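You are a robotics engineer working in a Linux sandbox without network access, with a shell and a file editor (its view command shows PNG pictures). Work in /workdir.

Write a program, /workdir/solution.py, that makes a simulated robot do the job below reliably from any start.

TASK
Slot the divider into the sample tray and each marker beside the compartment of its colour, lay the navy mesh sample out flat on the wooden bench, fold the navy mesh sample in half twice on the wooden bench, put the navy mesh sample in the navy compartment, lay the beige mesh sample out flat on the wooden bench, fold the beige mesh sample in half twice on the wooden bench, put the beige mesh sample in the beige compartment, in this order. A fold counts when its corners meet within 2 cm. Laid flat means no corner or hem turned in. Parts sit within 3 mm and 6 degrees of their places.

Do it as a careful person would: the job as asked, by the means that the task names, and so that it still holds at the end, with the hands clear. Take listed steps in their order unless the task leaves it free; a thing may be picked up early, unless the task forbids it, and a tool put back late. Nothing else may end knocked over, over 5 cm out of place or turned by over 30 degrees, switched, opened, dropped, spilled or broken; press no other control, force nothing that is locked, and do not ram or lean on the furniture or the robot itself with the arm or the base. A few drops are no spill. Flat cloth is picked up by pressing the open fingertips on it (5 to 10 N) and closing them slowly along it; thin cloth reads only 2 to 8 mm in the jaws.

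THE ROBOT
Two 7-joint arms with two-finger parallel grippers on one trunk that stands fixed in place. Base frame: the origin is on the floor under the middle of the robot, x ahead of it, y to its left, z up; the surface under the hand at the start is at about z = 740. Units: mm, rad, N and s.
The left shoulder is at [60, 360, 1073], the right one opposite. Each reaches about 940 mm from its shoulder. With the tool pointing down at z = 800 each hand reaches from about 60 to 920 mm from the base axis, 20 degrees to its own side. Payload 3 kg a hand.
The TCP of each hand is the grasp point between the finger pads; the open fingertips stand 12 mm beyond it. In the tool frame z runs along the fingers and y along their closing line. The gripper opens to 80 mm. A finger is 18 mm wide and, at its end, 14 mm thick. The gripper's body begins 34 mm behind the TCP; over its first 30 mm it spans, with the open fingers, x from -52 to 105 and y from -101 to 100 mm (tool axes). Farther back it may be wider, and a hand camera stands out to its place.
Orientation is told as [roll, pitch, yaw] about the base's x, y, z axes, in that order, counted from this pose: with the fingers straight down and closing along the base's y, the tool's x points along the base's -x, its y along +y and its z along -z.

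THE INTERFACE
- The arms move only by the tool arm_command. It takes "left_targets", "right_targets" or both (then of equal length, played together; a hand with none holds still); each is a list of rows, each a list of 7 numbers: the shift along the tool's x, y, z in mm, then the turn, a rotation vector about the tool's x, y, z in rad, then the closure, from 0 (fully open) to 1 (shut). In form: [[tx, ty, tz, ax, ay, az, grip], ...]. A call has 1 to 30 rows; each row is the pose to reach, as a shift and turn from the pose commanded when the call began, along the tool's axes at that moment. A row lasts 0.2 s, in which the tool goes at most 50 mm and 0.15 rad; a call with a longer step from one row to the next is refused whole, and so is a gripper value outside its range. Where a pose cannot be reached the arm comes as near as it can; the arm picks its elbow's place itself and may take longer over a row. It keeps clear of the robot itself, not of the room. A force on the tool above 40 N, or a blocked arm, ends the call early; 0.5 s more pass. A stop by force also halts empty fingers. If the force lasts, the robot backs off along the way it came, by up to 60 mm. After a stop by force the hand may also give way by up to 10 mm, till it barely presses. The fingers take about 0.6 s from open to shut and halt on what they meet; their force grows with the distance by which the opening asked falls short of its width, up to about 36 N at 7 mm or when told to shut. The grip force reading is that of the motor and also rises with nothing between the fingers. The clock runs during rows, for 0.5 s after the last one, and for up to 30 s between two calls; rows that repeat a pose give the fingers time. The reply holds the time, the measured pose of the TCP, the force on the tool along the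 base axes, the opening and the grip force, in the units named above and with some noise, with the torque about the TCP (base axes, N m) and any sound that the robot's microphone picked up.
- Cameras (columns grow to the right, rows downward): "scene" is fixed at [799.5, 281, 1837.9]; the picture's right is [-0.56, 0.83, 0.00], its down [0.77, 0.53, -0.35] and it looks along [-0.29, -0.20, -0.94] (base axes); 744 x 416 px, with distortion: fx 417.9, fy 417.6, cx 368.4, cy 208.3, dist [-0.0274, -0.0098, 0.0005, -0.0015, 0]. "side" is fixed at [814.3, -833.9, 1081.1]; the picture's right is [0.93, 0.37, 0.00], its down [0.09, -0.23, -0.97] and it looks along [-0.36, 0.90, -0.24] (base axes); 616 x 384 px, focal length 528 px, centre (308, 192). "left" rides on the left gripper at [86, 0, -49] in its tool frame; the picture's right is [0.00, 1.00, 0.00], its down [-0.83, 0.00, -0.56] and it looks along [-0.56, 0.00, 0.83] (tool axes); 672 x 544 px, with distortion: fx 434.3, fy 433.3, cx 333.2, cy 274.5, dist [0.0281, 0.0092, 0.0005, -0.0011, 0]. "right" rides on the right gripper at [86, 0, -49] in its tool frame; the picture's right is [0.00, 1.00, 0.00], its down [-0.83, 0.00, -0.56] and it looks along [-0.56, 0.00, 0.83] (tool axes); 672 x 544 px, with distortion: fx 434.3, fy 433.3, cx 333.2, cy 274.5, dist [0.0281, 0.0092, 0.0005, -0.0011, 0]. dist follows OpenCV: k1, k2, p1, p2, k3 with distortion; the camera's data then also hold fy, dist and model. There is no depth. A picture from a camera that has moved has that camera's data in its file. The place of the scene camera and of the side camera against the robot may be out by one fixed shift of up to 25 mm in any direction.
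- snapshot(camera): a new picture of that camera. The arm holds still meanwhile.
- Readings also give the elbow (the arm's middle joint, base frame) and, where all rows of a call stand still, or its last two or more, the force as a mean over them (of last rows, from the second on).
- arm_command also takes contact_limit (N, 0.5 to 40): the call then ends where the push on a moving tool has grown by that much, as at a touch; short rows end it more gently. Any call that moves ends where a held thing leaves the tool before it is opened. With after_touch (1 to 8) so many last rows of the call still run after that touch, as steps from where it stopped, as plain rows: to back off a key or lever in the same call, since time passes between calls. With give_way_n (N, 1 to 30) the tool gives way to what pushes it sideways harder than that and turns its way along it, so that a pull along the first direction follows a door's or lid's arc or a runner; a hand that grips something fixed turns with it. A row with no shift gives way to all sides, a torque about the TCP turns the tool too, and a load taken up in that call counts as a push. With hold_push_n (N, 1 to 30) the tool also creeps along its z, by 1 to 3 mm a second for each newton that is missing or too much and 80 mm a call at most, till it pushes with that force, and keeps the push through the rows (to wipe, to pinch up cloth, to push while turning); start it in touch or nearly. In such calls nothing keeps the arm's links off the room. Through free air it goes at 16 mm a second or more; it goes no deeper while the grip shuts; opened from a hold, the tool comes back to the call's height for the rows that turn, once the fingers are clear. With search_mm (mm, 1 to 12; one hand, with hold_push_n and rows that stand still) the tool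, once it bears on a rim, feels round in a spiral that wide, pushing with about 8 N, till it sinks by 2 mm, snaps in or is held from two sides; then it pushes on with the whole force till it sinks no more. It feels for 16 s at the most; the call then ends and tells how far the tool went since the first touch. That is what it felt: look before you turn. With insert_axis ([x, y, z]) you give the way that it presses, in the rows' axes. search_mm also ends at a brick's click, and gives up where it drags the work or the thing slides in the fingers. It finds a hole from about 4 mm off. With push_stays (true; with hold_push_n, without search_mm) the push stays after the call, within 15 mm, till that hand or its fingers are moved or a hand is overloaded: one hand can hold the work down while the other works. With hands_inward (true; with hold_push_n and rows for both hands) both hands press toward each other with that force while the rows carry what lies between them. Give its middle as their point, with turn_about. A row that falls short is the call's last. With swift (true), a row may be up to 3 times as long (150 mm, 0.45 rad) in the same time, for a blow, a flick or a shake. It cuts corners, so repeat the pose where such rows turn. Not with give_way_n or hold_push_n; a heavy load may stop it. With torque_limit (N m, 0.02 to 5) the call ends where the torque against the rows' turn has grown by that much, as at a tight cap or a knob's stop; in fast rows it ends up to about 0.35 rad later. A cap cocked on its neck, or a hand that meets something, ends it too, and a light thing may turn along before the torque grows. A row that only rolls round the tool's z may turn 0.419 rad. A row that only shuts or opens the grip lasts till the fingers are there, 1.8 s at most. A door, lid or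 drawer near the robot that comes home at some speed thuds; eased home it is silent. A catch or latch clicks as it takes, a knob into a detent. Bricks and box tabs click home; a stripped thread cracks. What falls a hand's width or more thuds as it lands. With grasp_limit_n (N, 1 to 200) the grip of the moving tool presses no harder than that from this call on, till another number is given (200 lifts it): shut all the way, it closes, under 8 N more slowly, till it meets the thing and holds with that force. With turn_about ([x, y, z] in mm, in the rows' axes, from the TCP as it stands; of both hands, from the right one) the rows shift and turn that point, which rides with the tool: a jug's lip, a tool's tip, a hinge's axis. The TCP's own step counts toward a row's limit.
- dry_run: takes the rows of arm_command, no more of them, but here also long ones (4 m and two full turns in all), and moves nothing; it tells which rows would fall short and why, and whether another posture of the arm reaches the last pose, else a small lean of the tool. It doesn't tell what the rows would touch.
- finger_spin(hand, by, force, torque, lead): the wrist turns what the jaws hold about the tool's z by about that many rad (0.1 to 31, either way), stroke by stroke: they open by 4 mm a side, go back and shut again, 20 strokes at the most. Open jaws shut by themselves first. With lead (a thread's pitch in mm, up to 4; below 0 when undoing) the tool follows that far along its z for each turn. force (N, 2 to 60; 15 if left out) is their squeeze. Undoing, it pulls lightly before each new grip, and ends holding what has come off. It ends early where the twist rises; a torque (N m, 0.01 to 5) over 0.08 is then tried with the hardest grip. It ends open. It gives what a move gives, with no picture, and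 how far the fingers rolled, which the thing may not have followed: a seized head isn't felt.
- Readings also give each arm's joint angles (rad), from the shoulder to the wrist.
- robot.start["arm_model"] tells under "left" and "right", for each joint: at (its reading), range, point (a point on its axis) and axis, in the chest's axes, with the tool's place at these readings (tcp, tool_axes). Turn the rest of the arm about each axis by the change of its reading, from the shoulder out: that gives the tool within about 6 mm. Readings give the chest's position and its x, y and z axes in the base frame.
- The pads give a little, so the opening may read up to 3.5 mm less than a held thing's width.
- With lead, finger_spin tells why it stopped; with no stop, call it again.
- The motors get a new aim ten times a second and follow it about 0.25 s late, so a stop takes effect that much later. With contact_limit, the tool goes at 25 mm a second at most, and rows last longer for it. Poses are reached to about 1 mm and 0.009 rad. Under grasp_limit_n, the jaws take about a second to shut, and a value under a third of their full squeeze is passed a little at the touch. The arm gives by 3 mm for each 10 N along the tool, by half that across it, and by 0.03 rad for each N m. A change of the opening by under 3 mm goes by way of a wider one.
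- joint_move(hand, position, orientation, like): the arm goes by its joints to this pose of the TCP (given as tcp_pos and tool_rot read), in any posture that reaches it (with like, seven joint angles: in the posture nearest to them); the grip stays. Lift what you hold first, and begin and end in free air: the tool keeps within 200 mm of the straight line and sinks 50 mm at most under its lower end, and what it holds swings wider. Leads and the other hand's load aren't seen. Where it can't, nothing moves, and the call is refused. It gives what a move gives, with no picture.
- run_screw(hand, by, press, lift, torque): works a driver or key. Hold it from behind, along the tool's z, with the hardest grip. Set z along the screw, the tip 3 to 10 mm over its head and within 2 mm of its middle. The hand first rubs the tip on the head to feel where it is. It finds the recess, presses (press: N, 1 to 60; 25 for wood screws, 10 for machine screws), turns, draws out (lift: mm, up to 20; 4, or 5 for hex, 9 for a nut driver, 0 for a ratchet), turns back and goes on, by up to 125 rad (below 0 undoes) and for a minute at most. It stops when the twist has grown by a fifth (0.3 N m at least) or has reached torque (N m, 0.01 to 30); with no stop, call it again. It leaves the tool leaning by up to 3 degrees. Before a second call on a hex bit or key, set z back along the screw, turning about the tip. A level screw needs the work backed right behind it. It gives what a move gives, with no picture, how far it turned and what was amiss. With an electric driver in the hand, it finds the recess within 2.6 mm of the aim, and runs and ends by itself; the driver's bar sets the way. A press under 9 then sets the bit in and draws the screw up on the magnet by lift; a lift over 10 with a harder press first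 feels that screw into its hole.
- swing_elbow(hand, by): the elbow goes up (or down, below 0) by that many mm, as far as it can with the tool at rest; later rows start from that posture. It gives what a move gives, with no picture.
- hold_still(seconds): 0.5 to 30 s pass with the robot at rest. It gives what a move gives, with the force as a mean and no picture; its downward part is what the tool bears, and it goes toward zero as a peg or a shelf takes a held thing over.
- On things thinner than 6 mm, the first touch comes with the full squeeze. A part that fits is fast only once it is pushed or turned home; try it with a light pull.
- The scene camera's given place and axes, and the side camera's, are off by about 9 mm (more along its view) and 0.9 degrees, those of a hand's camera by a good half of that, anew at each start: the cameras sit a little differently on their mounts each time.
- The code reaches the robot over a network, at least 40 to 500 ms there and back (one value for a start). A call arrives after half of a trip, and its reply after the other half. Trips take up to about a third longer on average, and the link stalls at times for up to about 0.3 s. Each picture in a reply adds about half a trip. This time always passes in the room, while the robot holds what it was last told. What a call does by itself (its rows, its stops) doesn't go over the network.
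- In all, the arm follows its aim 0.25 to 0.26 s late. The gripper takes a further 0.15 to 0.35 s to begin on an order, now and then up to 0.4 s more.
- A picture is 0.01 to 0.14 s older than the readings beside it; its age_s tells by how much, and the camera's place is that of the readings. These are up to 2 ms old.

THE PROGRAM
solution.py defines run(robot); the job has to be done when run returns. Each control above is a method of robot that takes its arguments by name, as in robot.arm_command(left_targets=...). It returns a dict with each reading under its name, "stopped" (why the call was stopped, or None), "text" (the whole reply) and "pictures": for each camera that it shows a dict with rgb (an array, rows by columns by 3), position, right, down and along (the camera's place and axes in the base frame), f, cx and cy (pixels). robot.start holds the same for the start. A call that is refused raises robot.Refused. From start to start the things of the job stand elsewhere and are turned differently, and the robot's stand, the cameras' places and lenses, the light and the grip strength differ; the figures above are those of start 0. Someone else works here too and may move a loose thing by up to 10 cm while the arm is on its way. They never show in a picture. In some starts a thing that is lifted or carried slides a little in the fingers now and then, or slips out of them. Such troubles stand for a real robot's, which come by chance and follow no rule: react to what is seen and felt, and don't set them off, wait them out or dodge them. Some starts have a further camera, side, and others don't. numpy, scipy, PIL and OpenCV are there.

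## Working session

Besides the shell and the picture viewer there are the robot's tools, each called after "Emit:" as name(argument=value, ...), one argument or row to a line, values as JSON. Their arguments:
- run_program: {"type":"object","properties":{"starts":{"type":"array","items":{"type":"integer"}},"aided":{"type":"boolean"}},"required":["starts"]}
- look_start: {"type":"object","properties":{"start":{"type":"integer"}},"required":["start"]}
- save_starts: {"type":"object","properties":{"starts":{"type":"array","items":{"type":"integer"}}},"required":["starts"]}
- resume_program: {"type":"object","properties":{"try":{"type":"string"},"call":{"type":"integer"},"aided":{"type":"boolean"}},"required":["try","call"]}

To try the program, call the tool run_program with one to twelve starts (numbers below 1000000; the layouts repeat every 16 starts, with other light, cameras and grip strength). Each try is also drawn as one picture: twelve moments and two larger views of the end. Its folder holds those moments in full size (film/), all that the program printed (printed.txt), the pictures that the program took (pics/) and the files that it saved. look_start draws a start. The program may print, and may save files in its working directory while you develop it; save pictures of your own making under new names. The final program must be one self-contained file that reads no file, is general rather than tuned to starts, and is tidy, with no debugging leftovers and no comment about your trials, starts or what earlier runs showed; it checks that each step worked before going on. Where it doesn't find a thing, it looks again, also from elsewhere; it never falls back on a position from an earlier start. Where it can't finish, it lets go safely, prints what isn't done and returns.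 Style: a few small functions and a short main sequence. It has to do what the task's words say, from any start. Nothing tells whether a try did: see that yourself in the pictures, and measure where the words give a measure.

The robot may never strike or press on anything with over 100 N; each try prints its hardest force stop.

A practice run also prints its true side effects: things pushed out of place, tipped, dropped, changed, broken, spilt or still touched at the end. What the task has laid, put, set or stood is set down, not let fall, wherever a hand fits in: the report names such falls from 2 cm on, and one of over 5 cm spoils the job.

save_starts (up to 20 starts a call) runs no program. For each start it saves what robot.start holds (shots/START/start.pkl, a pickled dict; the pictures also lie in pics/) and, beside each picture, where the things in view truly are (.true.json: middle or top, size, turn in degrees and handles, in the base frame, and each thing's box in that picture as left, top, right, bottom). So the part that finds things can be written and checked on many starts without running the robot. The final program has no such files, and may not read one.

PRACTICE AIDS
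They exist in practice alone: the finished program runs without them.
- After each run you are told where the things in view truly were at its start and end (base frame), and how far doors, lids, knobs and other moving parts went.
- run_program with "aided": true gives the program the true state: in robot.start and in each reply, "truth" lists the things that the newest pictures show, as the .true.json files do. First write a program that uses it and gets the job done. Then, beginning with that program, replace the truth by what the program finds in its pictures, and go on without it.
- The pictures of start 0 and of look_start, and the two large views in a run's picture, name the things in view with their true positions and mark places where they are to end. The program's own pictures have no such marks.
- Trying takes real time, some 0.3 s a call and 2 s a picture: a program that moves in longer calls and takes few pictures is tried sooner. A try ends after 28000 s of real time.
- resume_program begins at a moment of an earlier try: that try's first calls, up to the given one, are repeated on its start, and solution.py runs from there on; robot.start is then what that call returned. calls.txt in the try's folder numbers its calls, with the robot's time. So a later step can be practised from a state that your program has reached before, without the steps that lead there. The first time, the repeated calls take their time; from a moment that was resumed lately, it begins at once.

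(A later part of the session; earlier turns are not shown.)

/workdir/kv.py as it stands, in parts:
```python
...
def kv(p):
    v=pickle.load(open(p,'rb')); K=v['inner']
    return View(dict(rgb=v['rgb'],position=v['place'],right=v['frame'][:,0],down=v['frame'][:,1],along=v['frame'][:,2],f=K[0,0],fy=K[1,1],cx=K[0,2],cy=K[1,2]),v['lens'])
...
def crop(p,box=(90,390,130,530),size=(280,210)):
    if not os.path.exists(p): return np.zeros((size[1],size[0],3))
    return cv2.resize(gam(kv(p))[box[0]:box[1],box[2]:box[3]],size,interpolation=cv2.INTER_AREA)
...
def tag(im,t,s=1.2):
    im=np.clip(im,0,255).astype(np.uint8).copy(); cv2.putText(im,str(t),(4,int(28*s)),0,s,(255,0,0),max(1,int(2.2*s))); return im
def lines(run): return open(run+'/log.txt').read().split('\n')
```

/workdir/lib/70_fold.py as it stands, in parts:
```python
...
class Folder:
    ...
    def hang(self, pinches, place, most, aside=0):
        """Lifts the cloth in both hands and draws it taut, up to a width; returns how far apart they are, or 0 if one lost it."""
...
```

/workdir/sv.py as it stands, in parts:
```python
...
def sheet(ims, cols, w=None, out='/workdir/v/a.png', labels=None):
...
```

View /workdir/v/a.png

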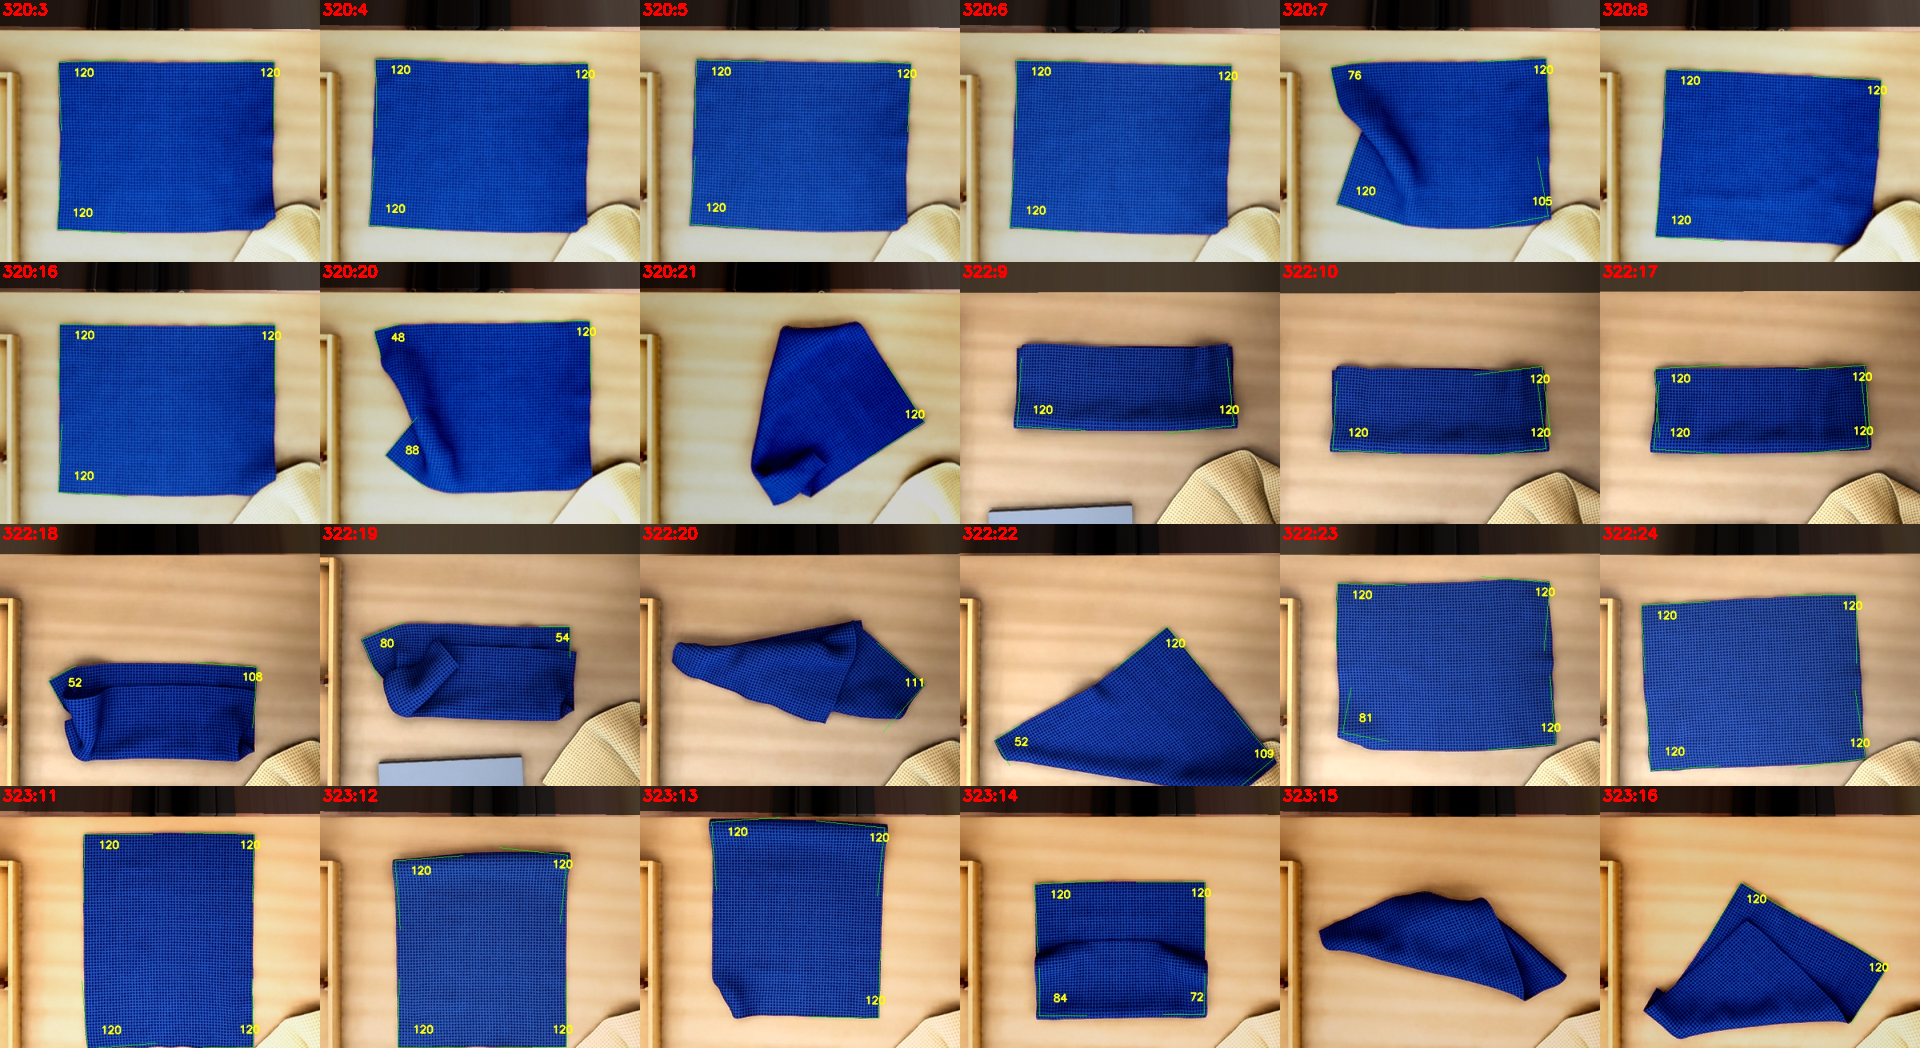

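```bash
cd /workdir && cat > t28.py <<'E'
exec(open('kv.py').read()); import sys
ims=[]
for r in sorted(glob.glob('runs/%s_*'%sys.argv[1])):
    if len(sys.argv)>2 and r[-3:] not in sys.argv[2:]: continue
    L=[l for l in lines(r) if not l.startswith('  #')]; col='navy'
    for i,l in enumerate(L):
        if l.startswith('FLAT'): col=l.split()[1]
        if l.startswith('stowed'):
            n=int(L[i+1].split()[1]); s=int([x for x in L[:i] if x.startswith('see')][-1].split()[1][1:])
            for p,box in ((f'{r}/ob{n-1:02d}.pkl',(60,400,110,560)),(f'{r}/{col}hang.pkl',(100,544,40,630)),(f'{r}/s{s:02d}_0.pkl',(0,420,60,620)),(f'{r}/ob{n:02d}.pkl',(60,400,110,560))):
                ims.append(tag(crop(p,box,(480,360)),r[-3:]+' '+os.path.basename(p)[:-4],0.8))
sheet(ims,4,w=480)
E
python3 t28.py 046
```

```text
(no output)
```

View /workdir/v/a.png

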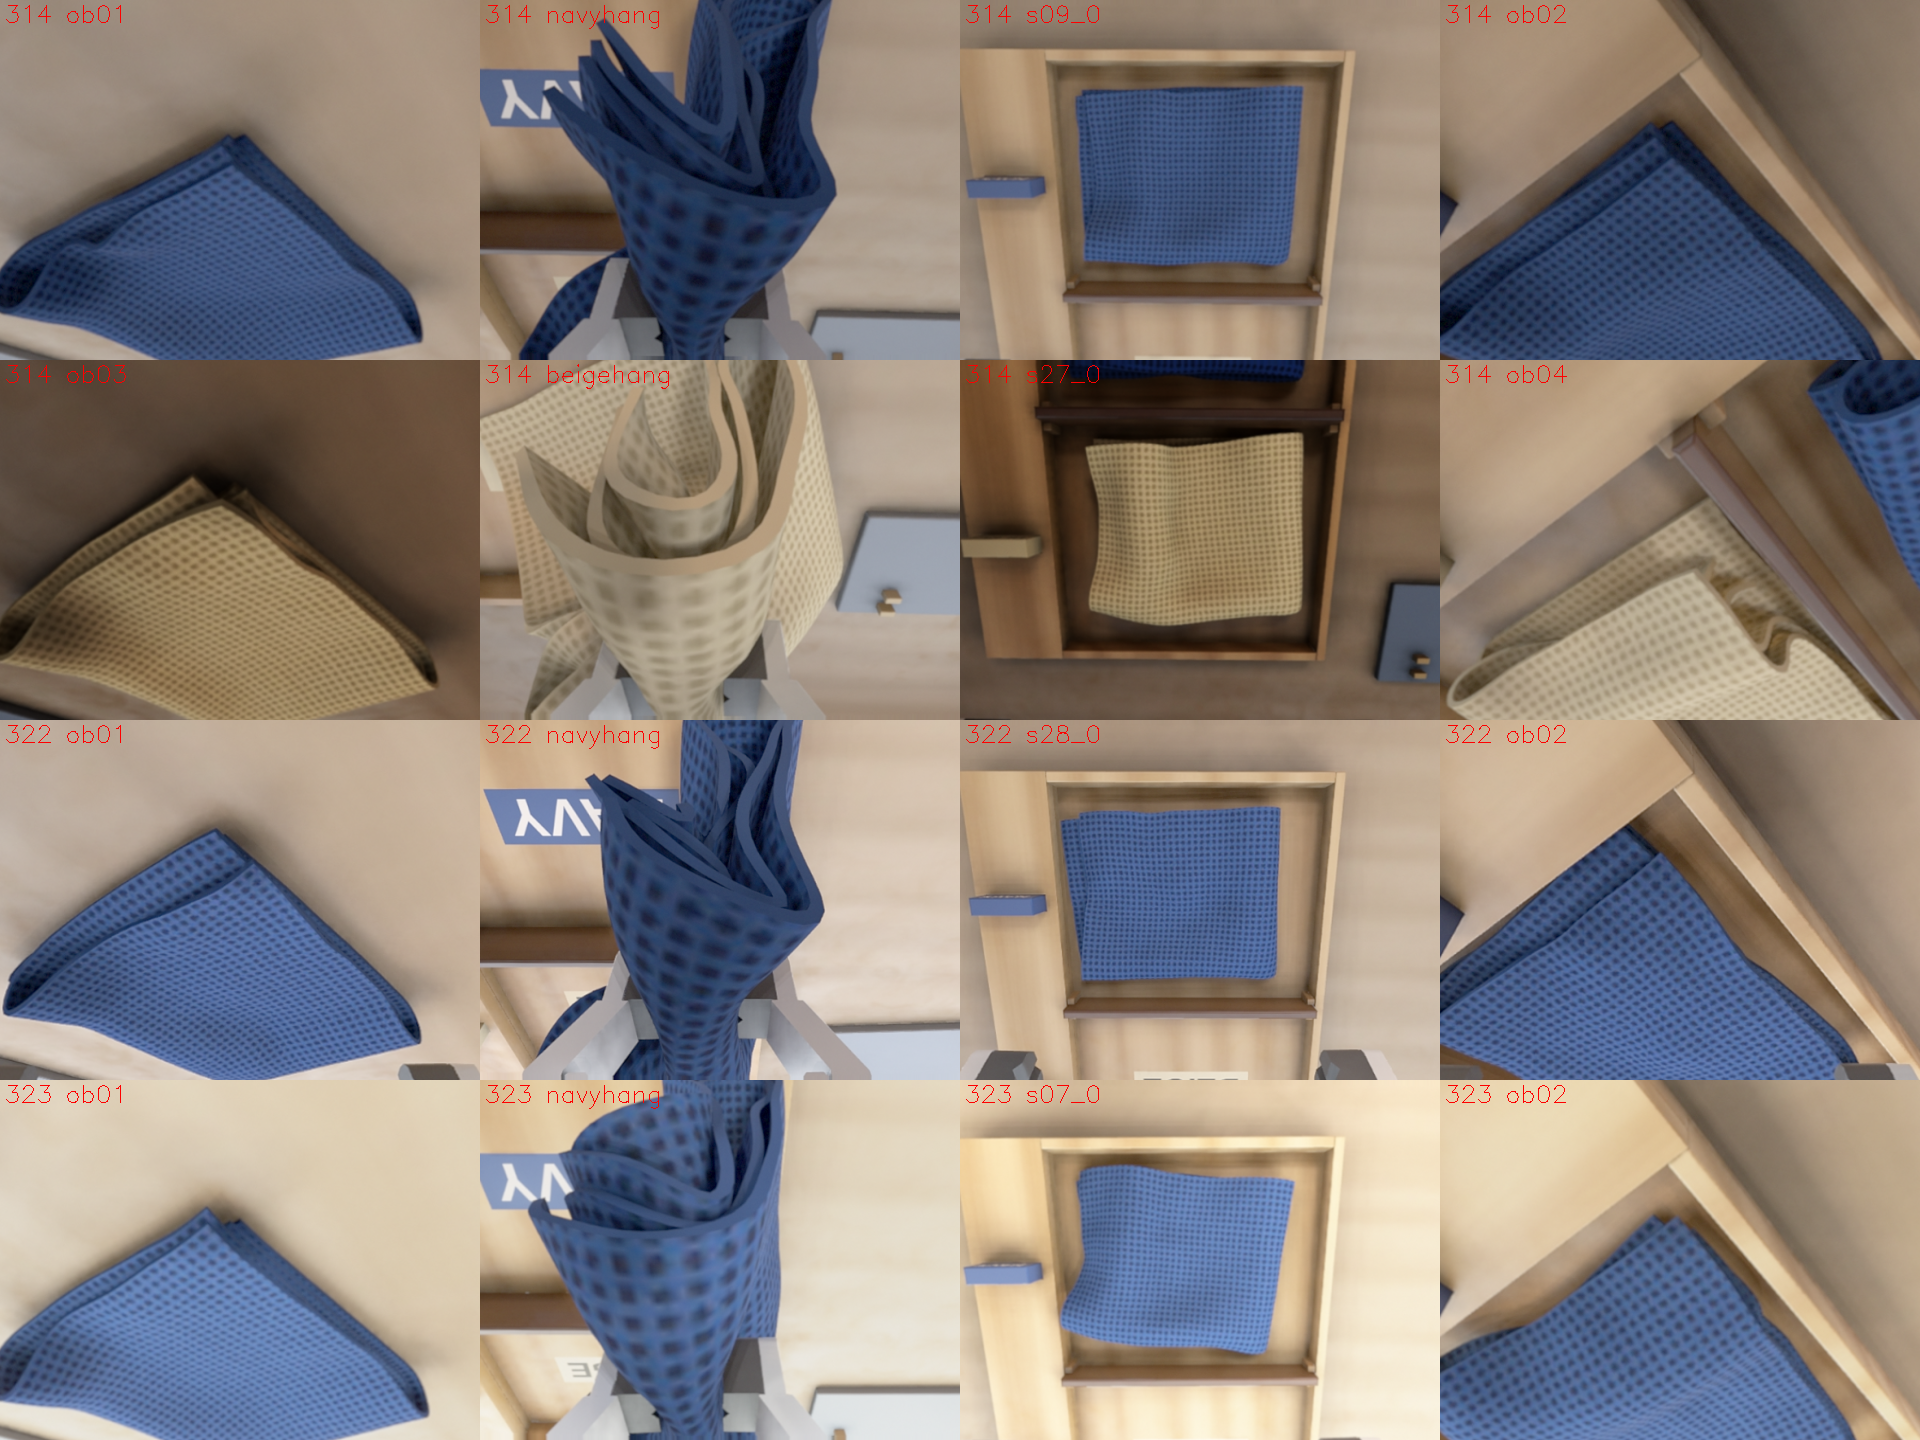

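```bash
cd /workdir; cat ci.py; python3 ci.py 046 "inspect (2|none)" 7 274
```

```text
# ci.py RUN regex cols w : raw close-ups of inspect scans
exec(open('kv.py').read()); import sys
ims=[]
for r in sorted(glob.glob(f'runs/{sys.argv[1]}_*')):
    for l in lines(r):
        if re.match(sys.argv[2],l):
            n=re.search(r's\d\d',l).group(); v=kv(f'{r}/{n}_0.pkl')
            b=re.search(r'beyond (\[.*?\])',l).group(1).replace('.0','').replace(' ','')
            ims.append(tag(cv2.resize(gam(v)[90:370,170:500],(330,280)),r[-3:]+n+b,0.8))
sheet(ims,int(sys.argv[3]),w=int(sys.argv[4])); print(len(ims))Traceback (most recent call last):
  File "/workdir/ci.py", line 7, in <module>
    n=re.search(r's\d\d',l).group(); v=kv(f'{r}/{n}_0.pkl')
      ^^^^^^^^^^^^^^^^^^^^^^^^^^^
AttributeError: 'NoneType' object has no attribute 'group'
```

View /workdir/v/a.png

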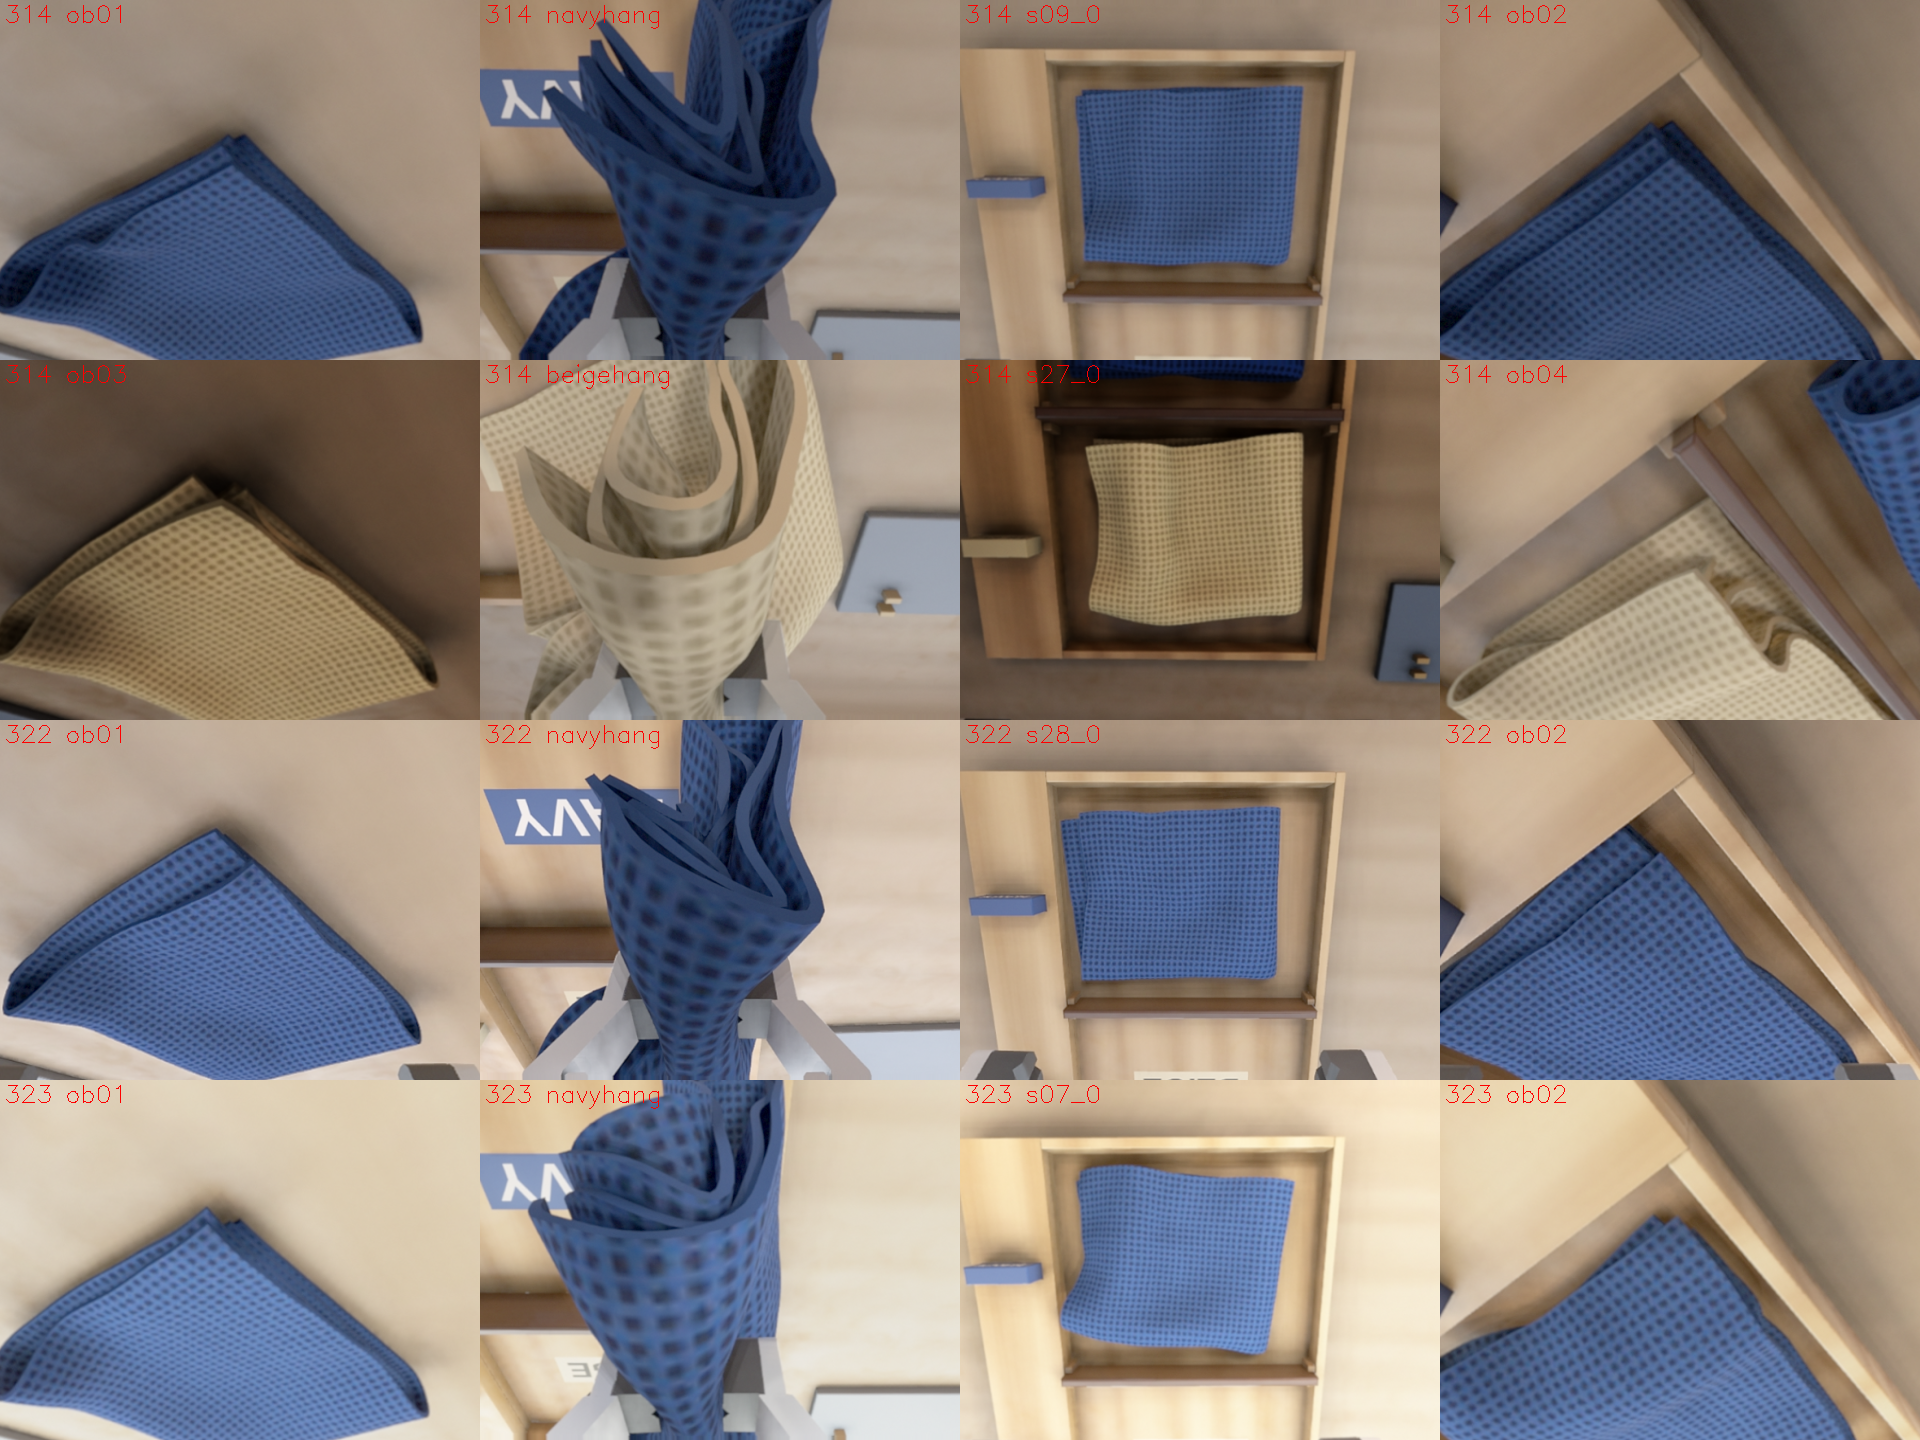

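```bash
cd /workdir && python3 ci.py 046 "inspect 2" 8 240 && python3 - <<'E'
exec(open('/workdir/kv.py').read())
ims=[tag(crop(f'/workdir/runs/046_start316/s21_0.pkl',(90,370,170,500),(240,204)),'316s21',0.7)]
a=cv2.imread('/workdir/v/a.png'); a[-ims[0].shape[0]:,-240:]=ims[0][...,::-1]; cv2.imwrite('/workdir/v/a.png',a)
E
```

```text
23
```

View /workdir/v/a.png

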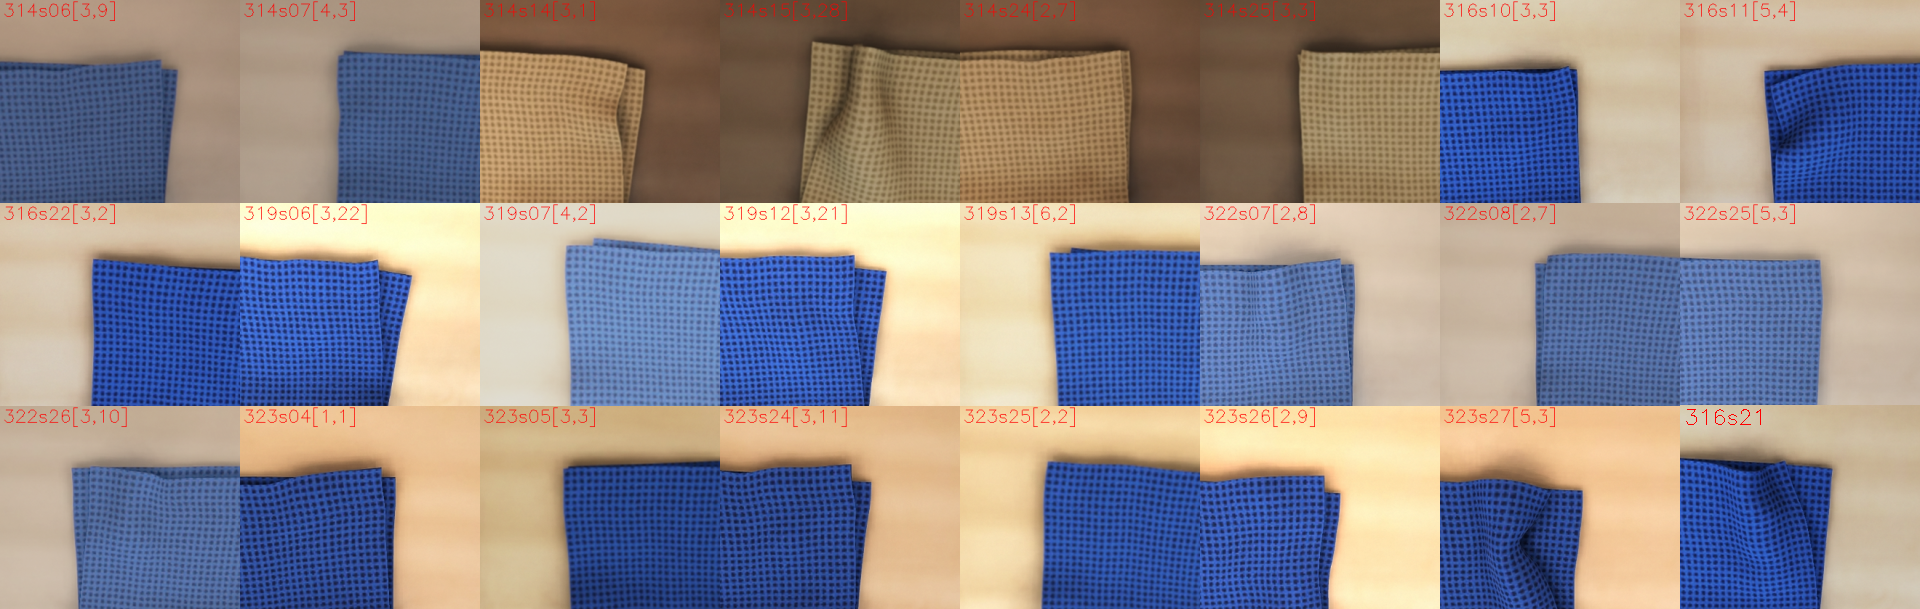

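```bash
cd /workdir && for k in 319 314 316 323; do echo == $k; grep -B6 '^fold1' runs/046_start$k/log.txt | grep -v -E '^--|below' | sed 's/arm_c//; s/t=[0-9]*//; s/, /,/g' | awk 'NR%6!=5 || 1' | cut -c1-150 | head -14; done; echo; grep -h '^pinched.* 2$' runs/045_*/log.txt | awk '{print $2}' | tr '\n' ' '; echo; grep -h '^pinched.* 6 [01]$' runs/046_*/log.txt | python3 -c "
import sys,re,numpy as np
v=[float(x) for l in sys.stdin for x in re.search(r'\[(.*?)\]',l).group(1).split(',')]
print(np.histogram(v,np.arange(0,14))[0])"
```

```text
== 319
  #250  23s   l [493.2,172.9,762.2] f[-0.9,0.1,0.7] w4.0 r [487.1,-77.6,764.6] f[0.7,0.8,0.7] w4.1
  #251  7s   l [493.6,172.8,758.9] f[-0.4,-0.1,1.1] w4.0 r [488.0,-77.2,761.2] f[-0.7,0.2,-0.1] w4.1
  #252  14s   l [494.0,196.2,758.4] f[-0.7,-2.5,3.6] w56.6 r [486.9,-101.6,758.5] f[-0.9,0.9,1.3] w56.2
  #253  3s   l [494.1,196.2,758.3] f[-0.5,-2.1,4.1] w56.6 r [486.9,-101.5,758.3] f[0.4,0.1,2.8] w56.1
  #254  5s   l [492.7,197.7,926.9] f[-0.3,0.4,-0.1] w79.9 r [486.0,-101.7,928.0] f[0.8,-0.4,0.1] w80.2
fold1 249.708 376.279 [482.27,241.44,743.0] [473.98,-134.75,743.0]
  #368  15s   l [486.8,163.0,767.2] f[-1.2,0.1,7.4] w4.1 r [487.0,-81.4,762.4] f[0.4,1.8,-0.5] w3.8
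  #369  5s   l [485.6,163.6,759.8] f[-0.3,0.8,0.6] w4.1 r [487.0,-82.5,758.7] f[0.1,0.6,3.2] w3.8
  #370  11s   l [485.9,187.9,758.3] f[-0.4,-1.8,3.2] w55.7 r [486.8,-105.1,758.0] f[0.2,2.5,3.1] w56.2
  #371  3s   l [485.8,187.9,758.3] f[-0.3,-2.8,3.5] w55.7 r [486.8,-105.2,758.0] f[0.0,2.4,1.7] w56.2
  #372  4s   l [486.0,188.8,926.8] f[0.3,-1.1,0.5] w79.8 r [487.2,-105.3,926.5] f[0.0,0.7,0.0] w79.4
fold1 245.613 380.97 [470.54,235.51,743.0] [474.72,-145.44,743.0]
== 314
  #266  17s   l [418.2,225.6,763.3] f[0.0,-3.6,2.9] w4.1 r [418.0,-32.1,763.3] f[-0.2,2.5,-0.3] w4.2
  #267  5s   l [418.0,225.7,763.3] f[1.2,-2.8,3.1] w4.1 r [417.4,-31.9,759.7] f[0.3,2.3,2.1] w4.2
  #268  9s   l [418.2,250.5,759.5] f[-0.1,-2.3,1.3] w55.8 r [416.4,-56.1,759.4] f[0.6,0.1,2.7] w56.0
  #269  2s   l [418.2,250.8,759.4] f[0.3,-1.8,3.3] w55.8 r [416.4,-56.0,759.4] f[1.2,1.6,1.9] w56.0
  #270  5s   l [418.5,250.5,928.9] f[-0.7,-0.8,-1.0] w79.3 r [415.7,-54.8,927.9] f[-0.7,0.3,-0.1] w79.9
fold1 258.208 375.824 [404.33,290.73,743.0] [402.07,-85.09,743.0]
  #419  19s   l [444.4,231.1,762.8] f[-0.2,-2.1,0.4] w4.4 r [427.3,-28.3,765.6] f[0.3,2.5,3.6] w4.4
  #420  6s   l [444.3,231.4,759.8] f[-0.3,-1.8,3.1] w4.4 r [427.4,-28.3,765.6] f[1.2,3.1,3.3] w4.4
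  #421  12s   l [444.9,255.6,759.2] f[0.9,-1.7,1.7] w55.8 r [425.0,-53.1,759.0] f[0.2,2.2,2.0] w55.6
  #422  4s   l [444.9,255.6,759.2] f[0.0,-1.5,2.9] w55.8 r [425.0,-53.1,759.0] f[0.0,2.3,2.1] w55.6
  #423  6s   l [444.6,256.3,928.6] f[0.1,0.0,0.3] w79.8 r [424.8,-52.8,928.5] f[-0.8,0.2,0.7] w79.6
fold1 260.337 376.969 [432.32,294.72,743.0] [409.61,-81.56,743.0]
  #626  21s   l [418.8,219.7,766.7] f[-0.2,-6.5,9.4] w4.1 r [420.2,-37.7,764.3] f[0.2,6.6,1.3] w4.3
  #627  5s   l [417.8,222.6,766.9] f[1.0,0.0,-0.7] w4.1 r [420.1,-40.0,762.4] f[0.1,0.5,1.2] w4.3
== 316
  #356  15s   l [535.6,217.0,763.4] f[0.5,-0.5,-0.4] w4.9 r [539.1,-38.8,762.8] f[0.2,0.7,-0.2] w4.0
  #357  4s   l [535.8,217.5,761.8] f[-0.4,0.3,2.4] w4.9 r [538.9,-38.4,759.8] f[-0.7,0.0,1.5] w4.0
  #358  10s   l [534.7,240.6,758.6] f[0.5,-2.5,2.4] w56.2 r [539.1,-62.1,758.3] f[-0.9,1.7,3.2] w55.8
  #359  2s   l [534.7,240.6,758.5] f[-0.5,-2.6,2.4] w56.2 r [539.1,-62.1,758.3] f[0.1,2.2,1.9] w55.8
  #360  3s   l [534.2,241.8,926.3] f[-0.1,-0.4,0.1] w80.3 r [538.4,-63.0,925.8] f[0.4,0.1,-0.8] w79.9
fold1 254.735 377.957 [520.08,283.03,743.0] [527.13,-94.86,743.0]
  #587  23s   l [556.4,237.9,764.7] f[-0.4,-1.9,-0.1] w5.5 r [534.7,-19.3,764.4] f[0.5,1.1,-0.1] w4.2
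  #588  7s   l [556.7,237.9,761.7] f[0.4,-0.9,-0.1] w5.5 r [534.9,-19.1,759.5] f[0.6,1.4,0.0] w4.2
  #589  15s   l [558.7,261.5,758.9] f[0.0,-1.3,2.3] w56.1 r [532.9,-43.2,758.5] f[-0.1,2.3,2.2] w55.6
  #590  3s   l [558.4,261.8,758.9] f[-0.6,-1.7,2.8] w56.2 r [532.9,-43.2,758.5] f[-0.3,2.0,2.7] w55.6
  #591  6s   l [558.5,263.6,927.3] f[0.7,0.2,0.1] w79.8 r [533.0,-44.6,928.2] f[0.9,0.0,-0.2] w79.7
fold1 256.734 375.761 [547.81,302.74,743.0] [517.35,-71.79,743.0]
== 323
  #213  26s   l [420.7,66.2,764.2] f[-1.0,-2.7,1.1] w5.4 r [428.9,-175.5,763.5] f[-0.5,2.2,0.5] w4.1
  #214  7s   l [420.5,66.4,763.7] f[-1.1,-2.8,3.0] w5.5 r [428.6,-175.6,760.2] f[0.9,3.8,2.9] w4.1
  #215  14s   l [419.2,91.2,759.9] f[-1.1,-2.4,2.7] w55.8 r [428.7,-199.9,759.7] f[0.7,3.4,2.4] w56.0
  #216  4s   l [419.2,91.1,759.9] f[-0.4,-2.8,3.4] w55.8 r [428.7,-199.9,759.6] f[-0.4,3.0,2.4] w56.0
  #217  5s   l [420.2,90.9,927.0] f[0.1,-0.3,-0.7] w79.7 r [429.1,-200.5,928.6] f[0.5,0.4,-0.3] w79.6
fold1 242.982 375.08 [401.52,136.51,743.0] [414.31,-238.35,743.0]
  #636  23s   l [455.0,79.2,763.9] f[0.2,-0.2,0.5] w4.5 r [442.2,-169.0,762.6] f[1.3,0.0,0.1] w4.3
  #637  5s   l [454.6,79.1,760.1] f[-0.3,-1.2,1.1] w4.5 r [441.9,-168.8,760.9] f[0.0,0.9,2.6] w4.3
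  #638  11s   l [455.1,102.7,759.9] f[-0.3,-1.8,2.2] w55.4 r [440.1,-192.7,759.4] f[0.4,1.5,3.2] w55.8
  #639  4s   l [455.1,102.7,759.9] f[-0.1,-3.0,3.4] w55.4 r [440.1,-192.7,759.5] f[0.0,1.7,3.9] w55.8
  #640  6s   l [455.0,101.7,928.3] f[0.6,0.6,-0.9] w79.8 r [441.0,-193.0,927.8] f[-0.6,0.1,-0.6] w79.8
fold1 245.155 377.449 [443.01,148.88,743.0] [425.17,-228.15,743.0]

[11.2] [10.8] [8.4] [9.6] [11.5] [11.3] [12.0] [8.5] [8.4] 
[  5   1   1  18 212  49  22   7   7   1   0   0   1]
```

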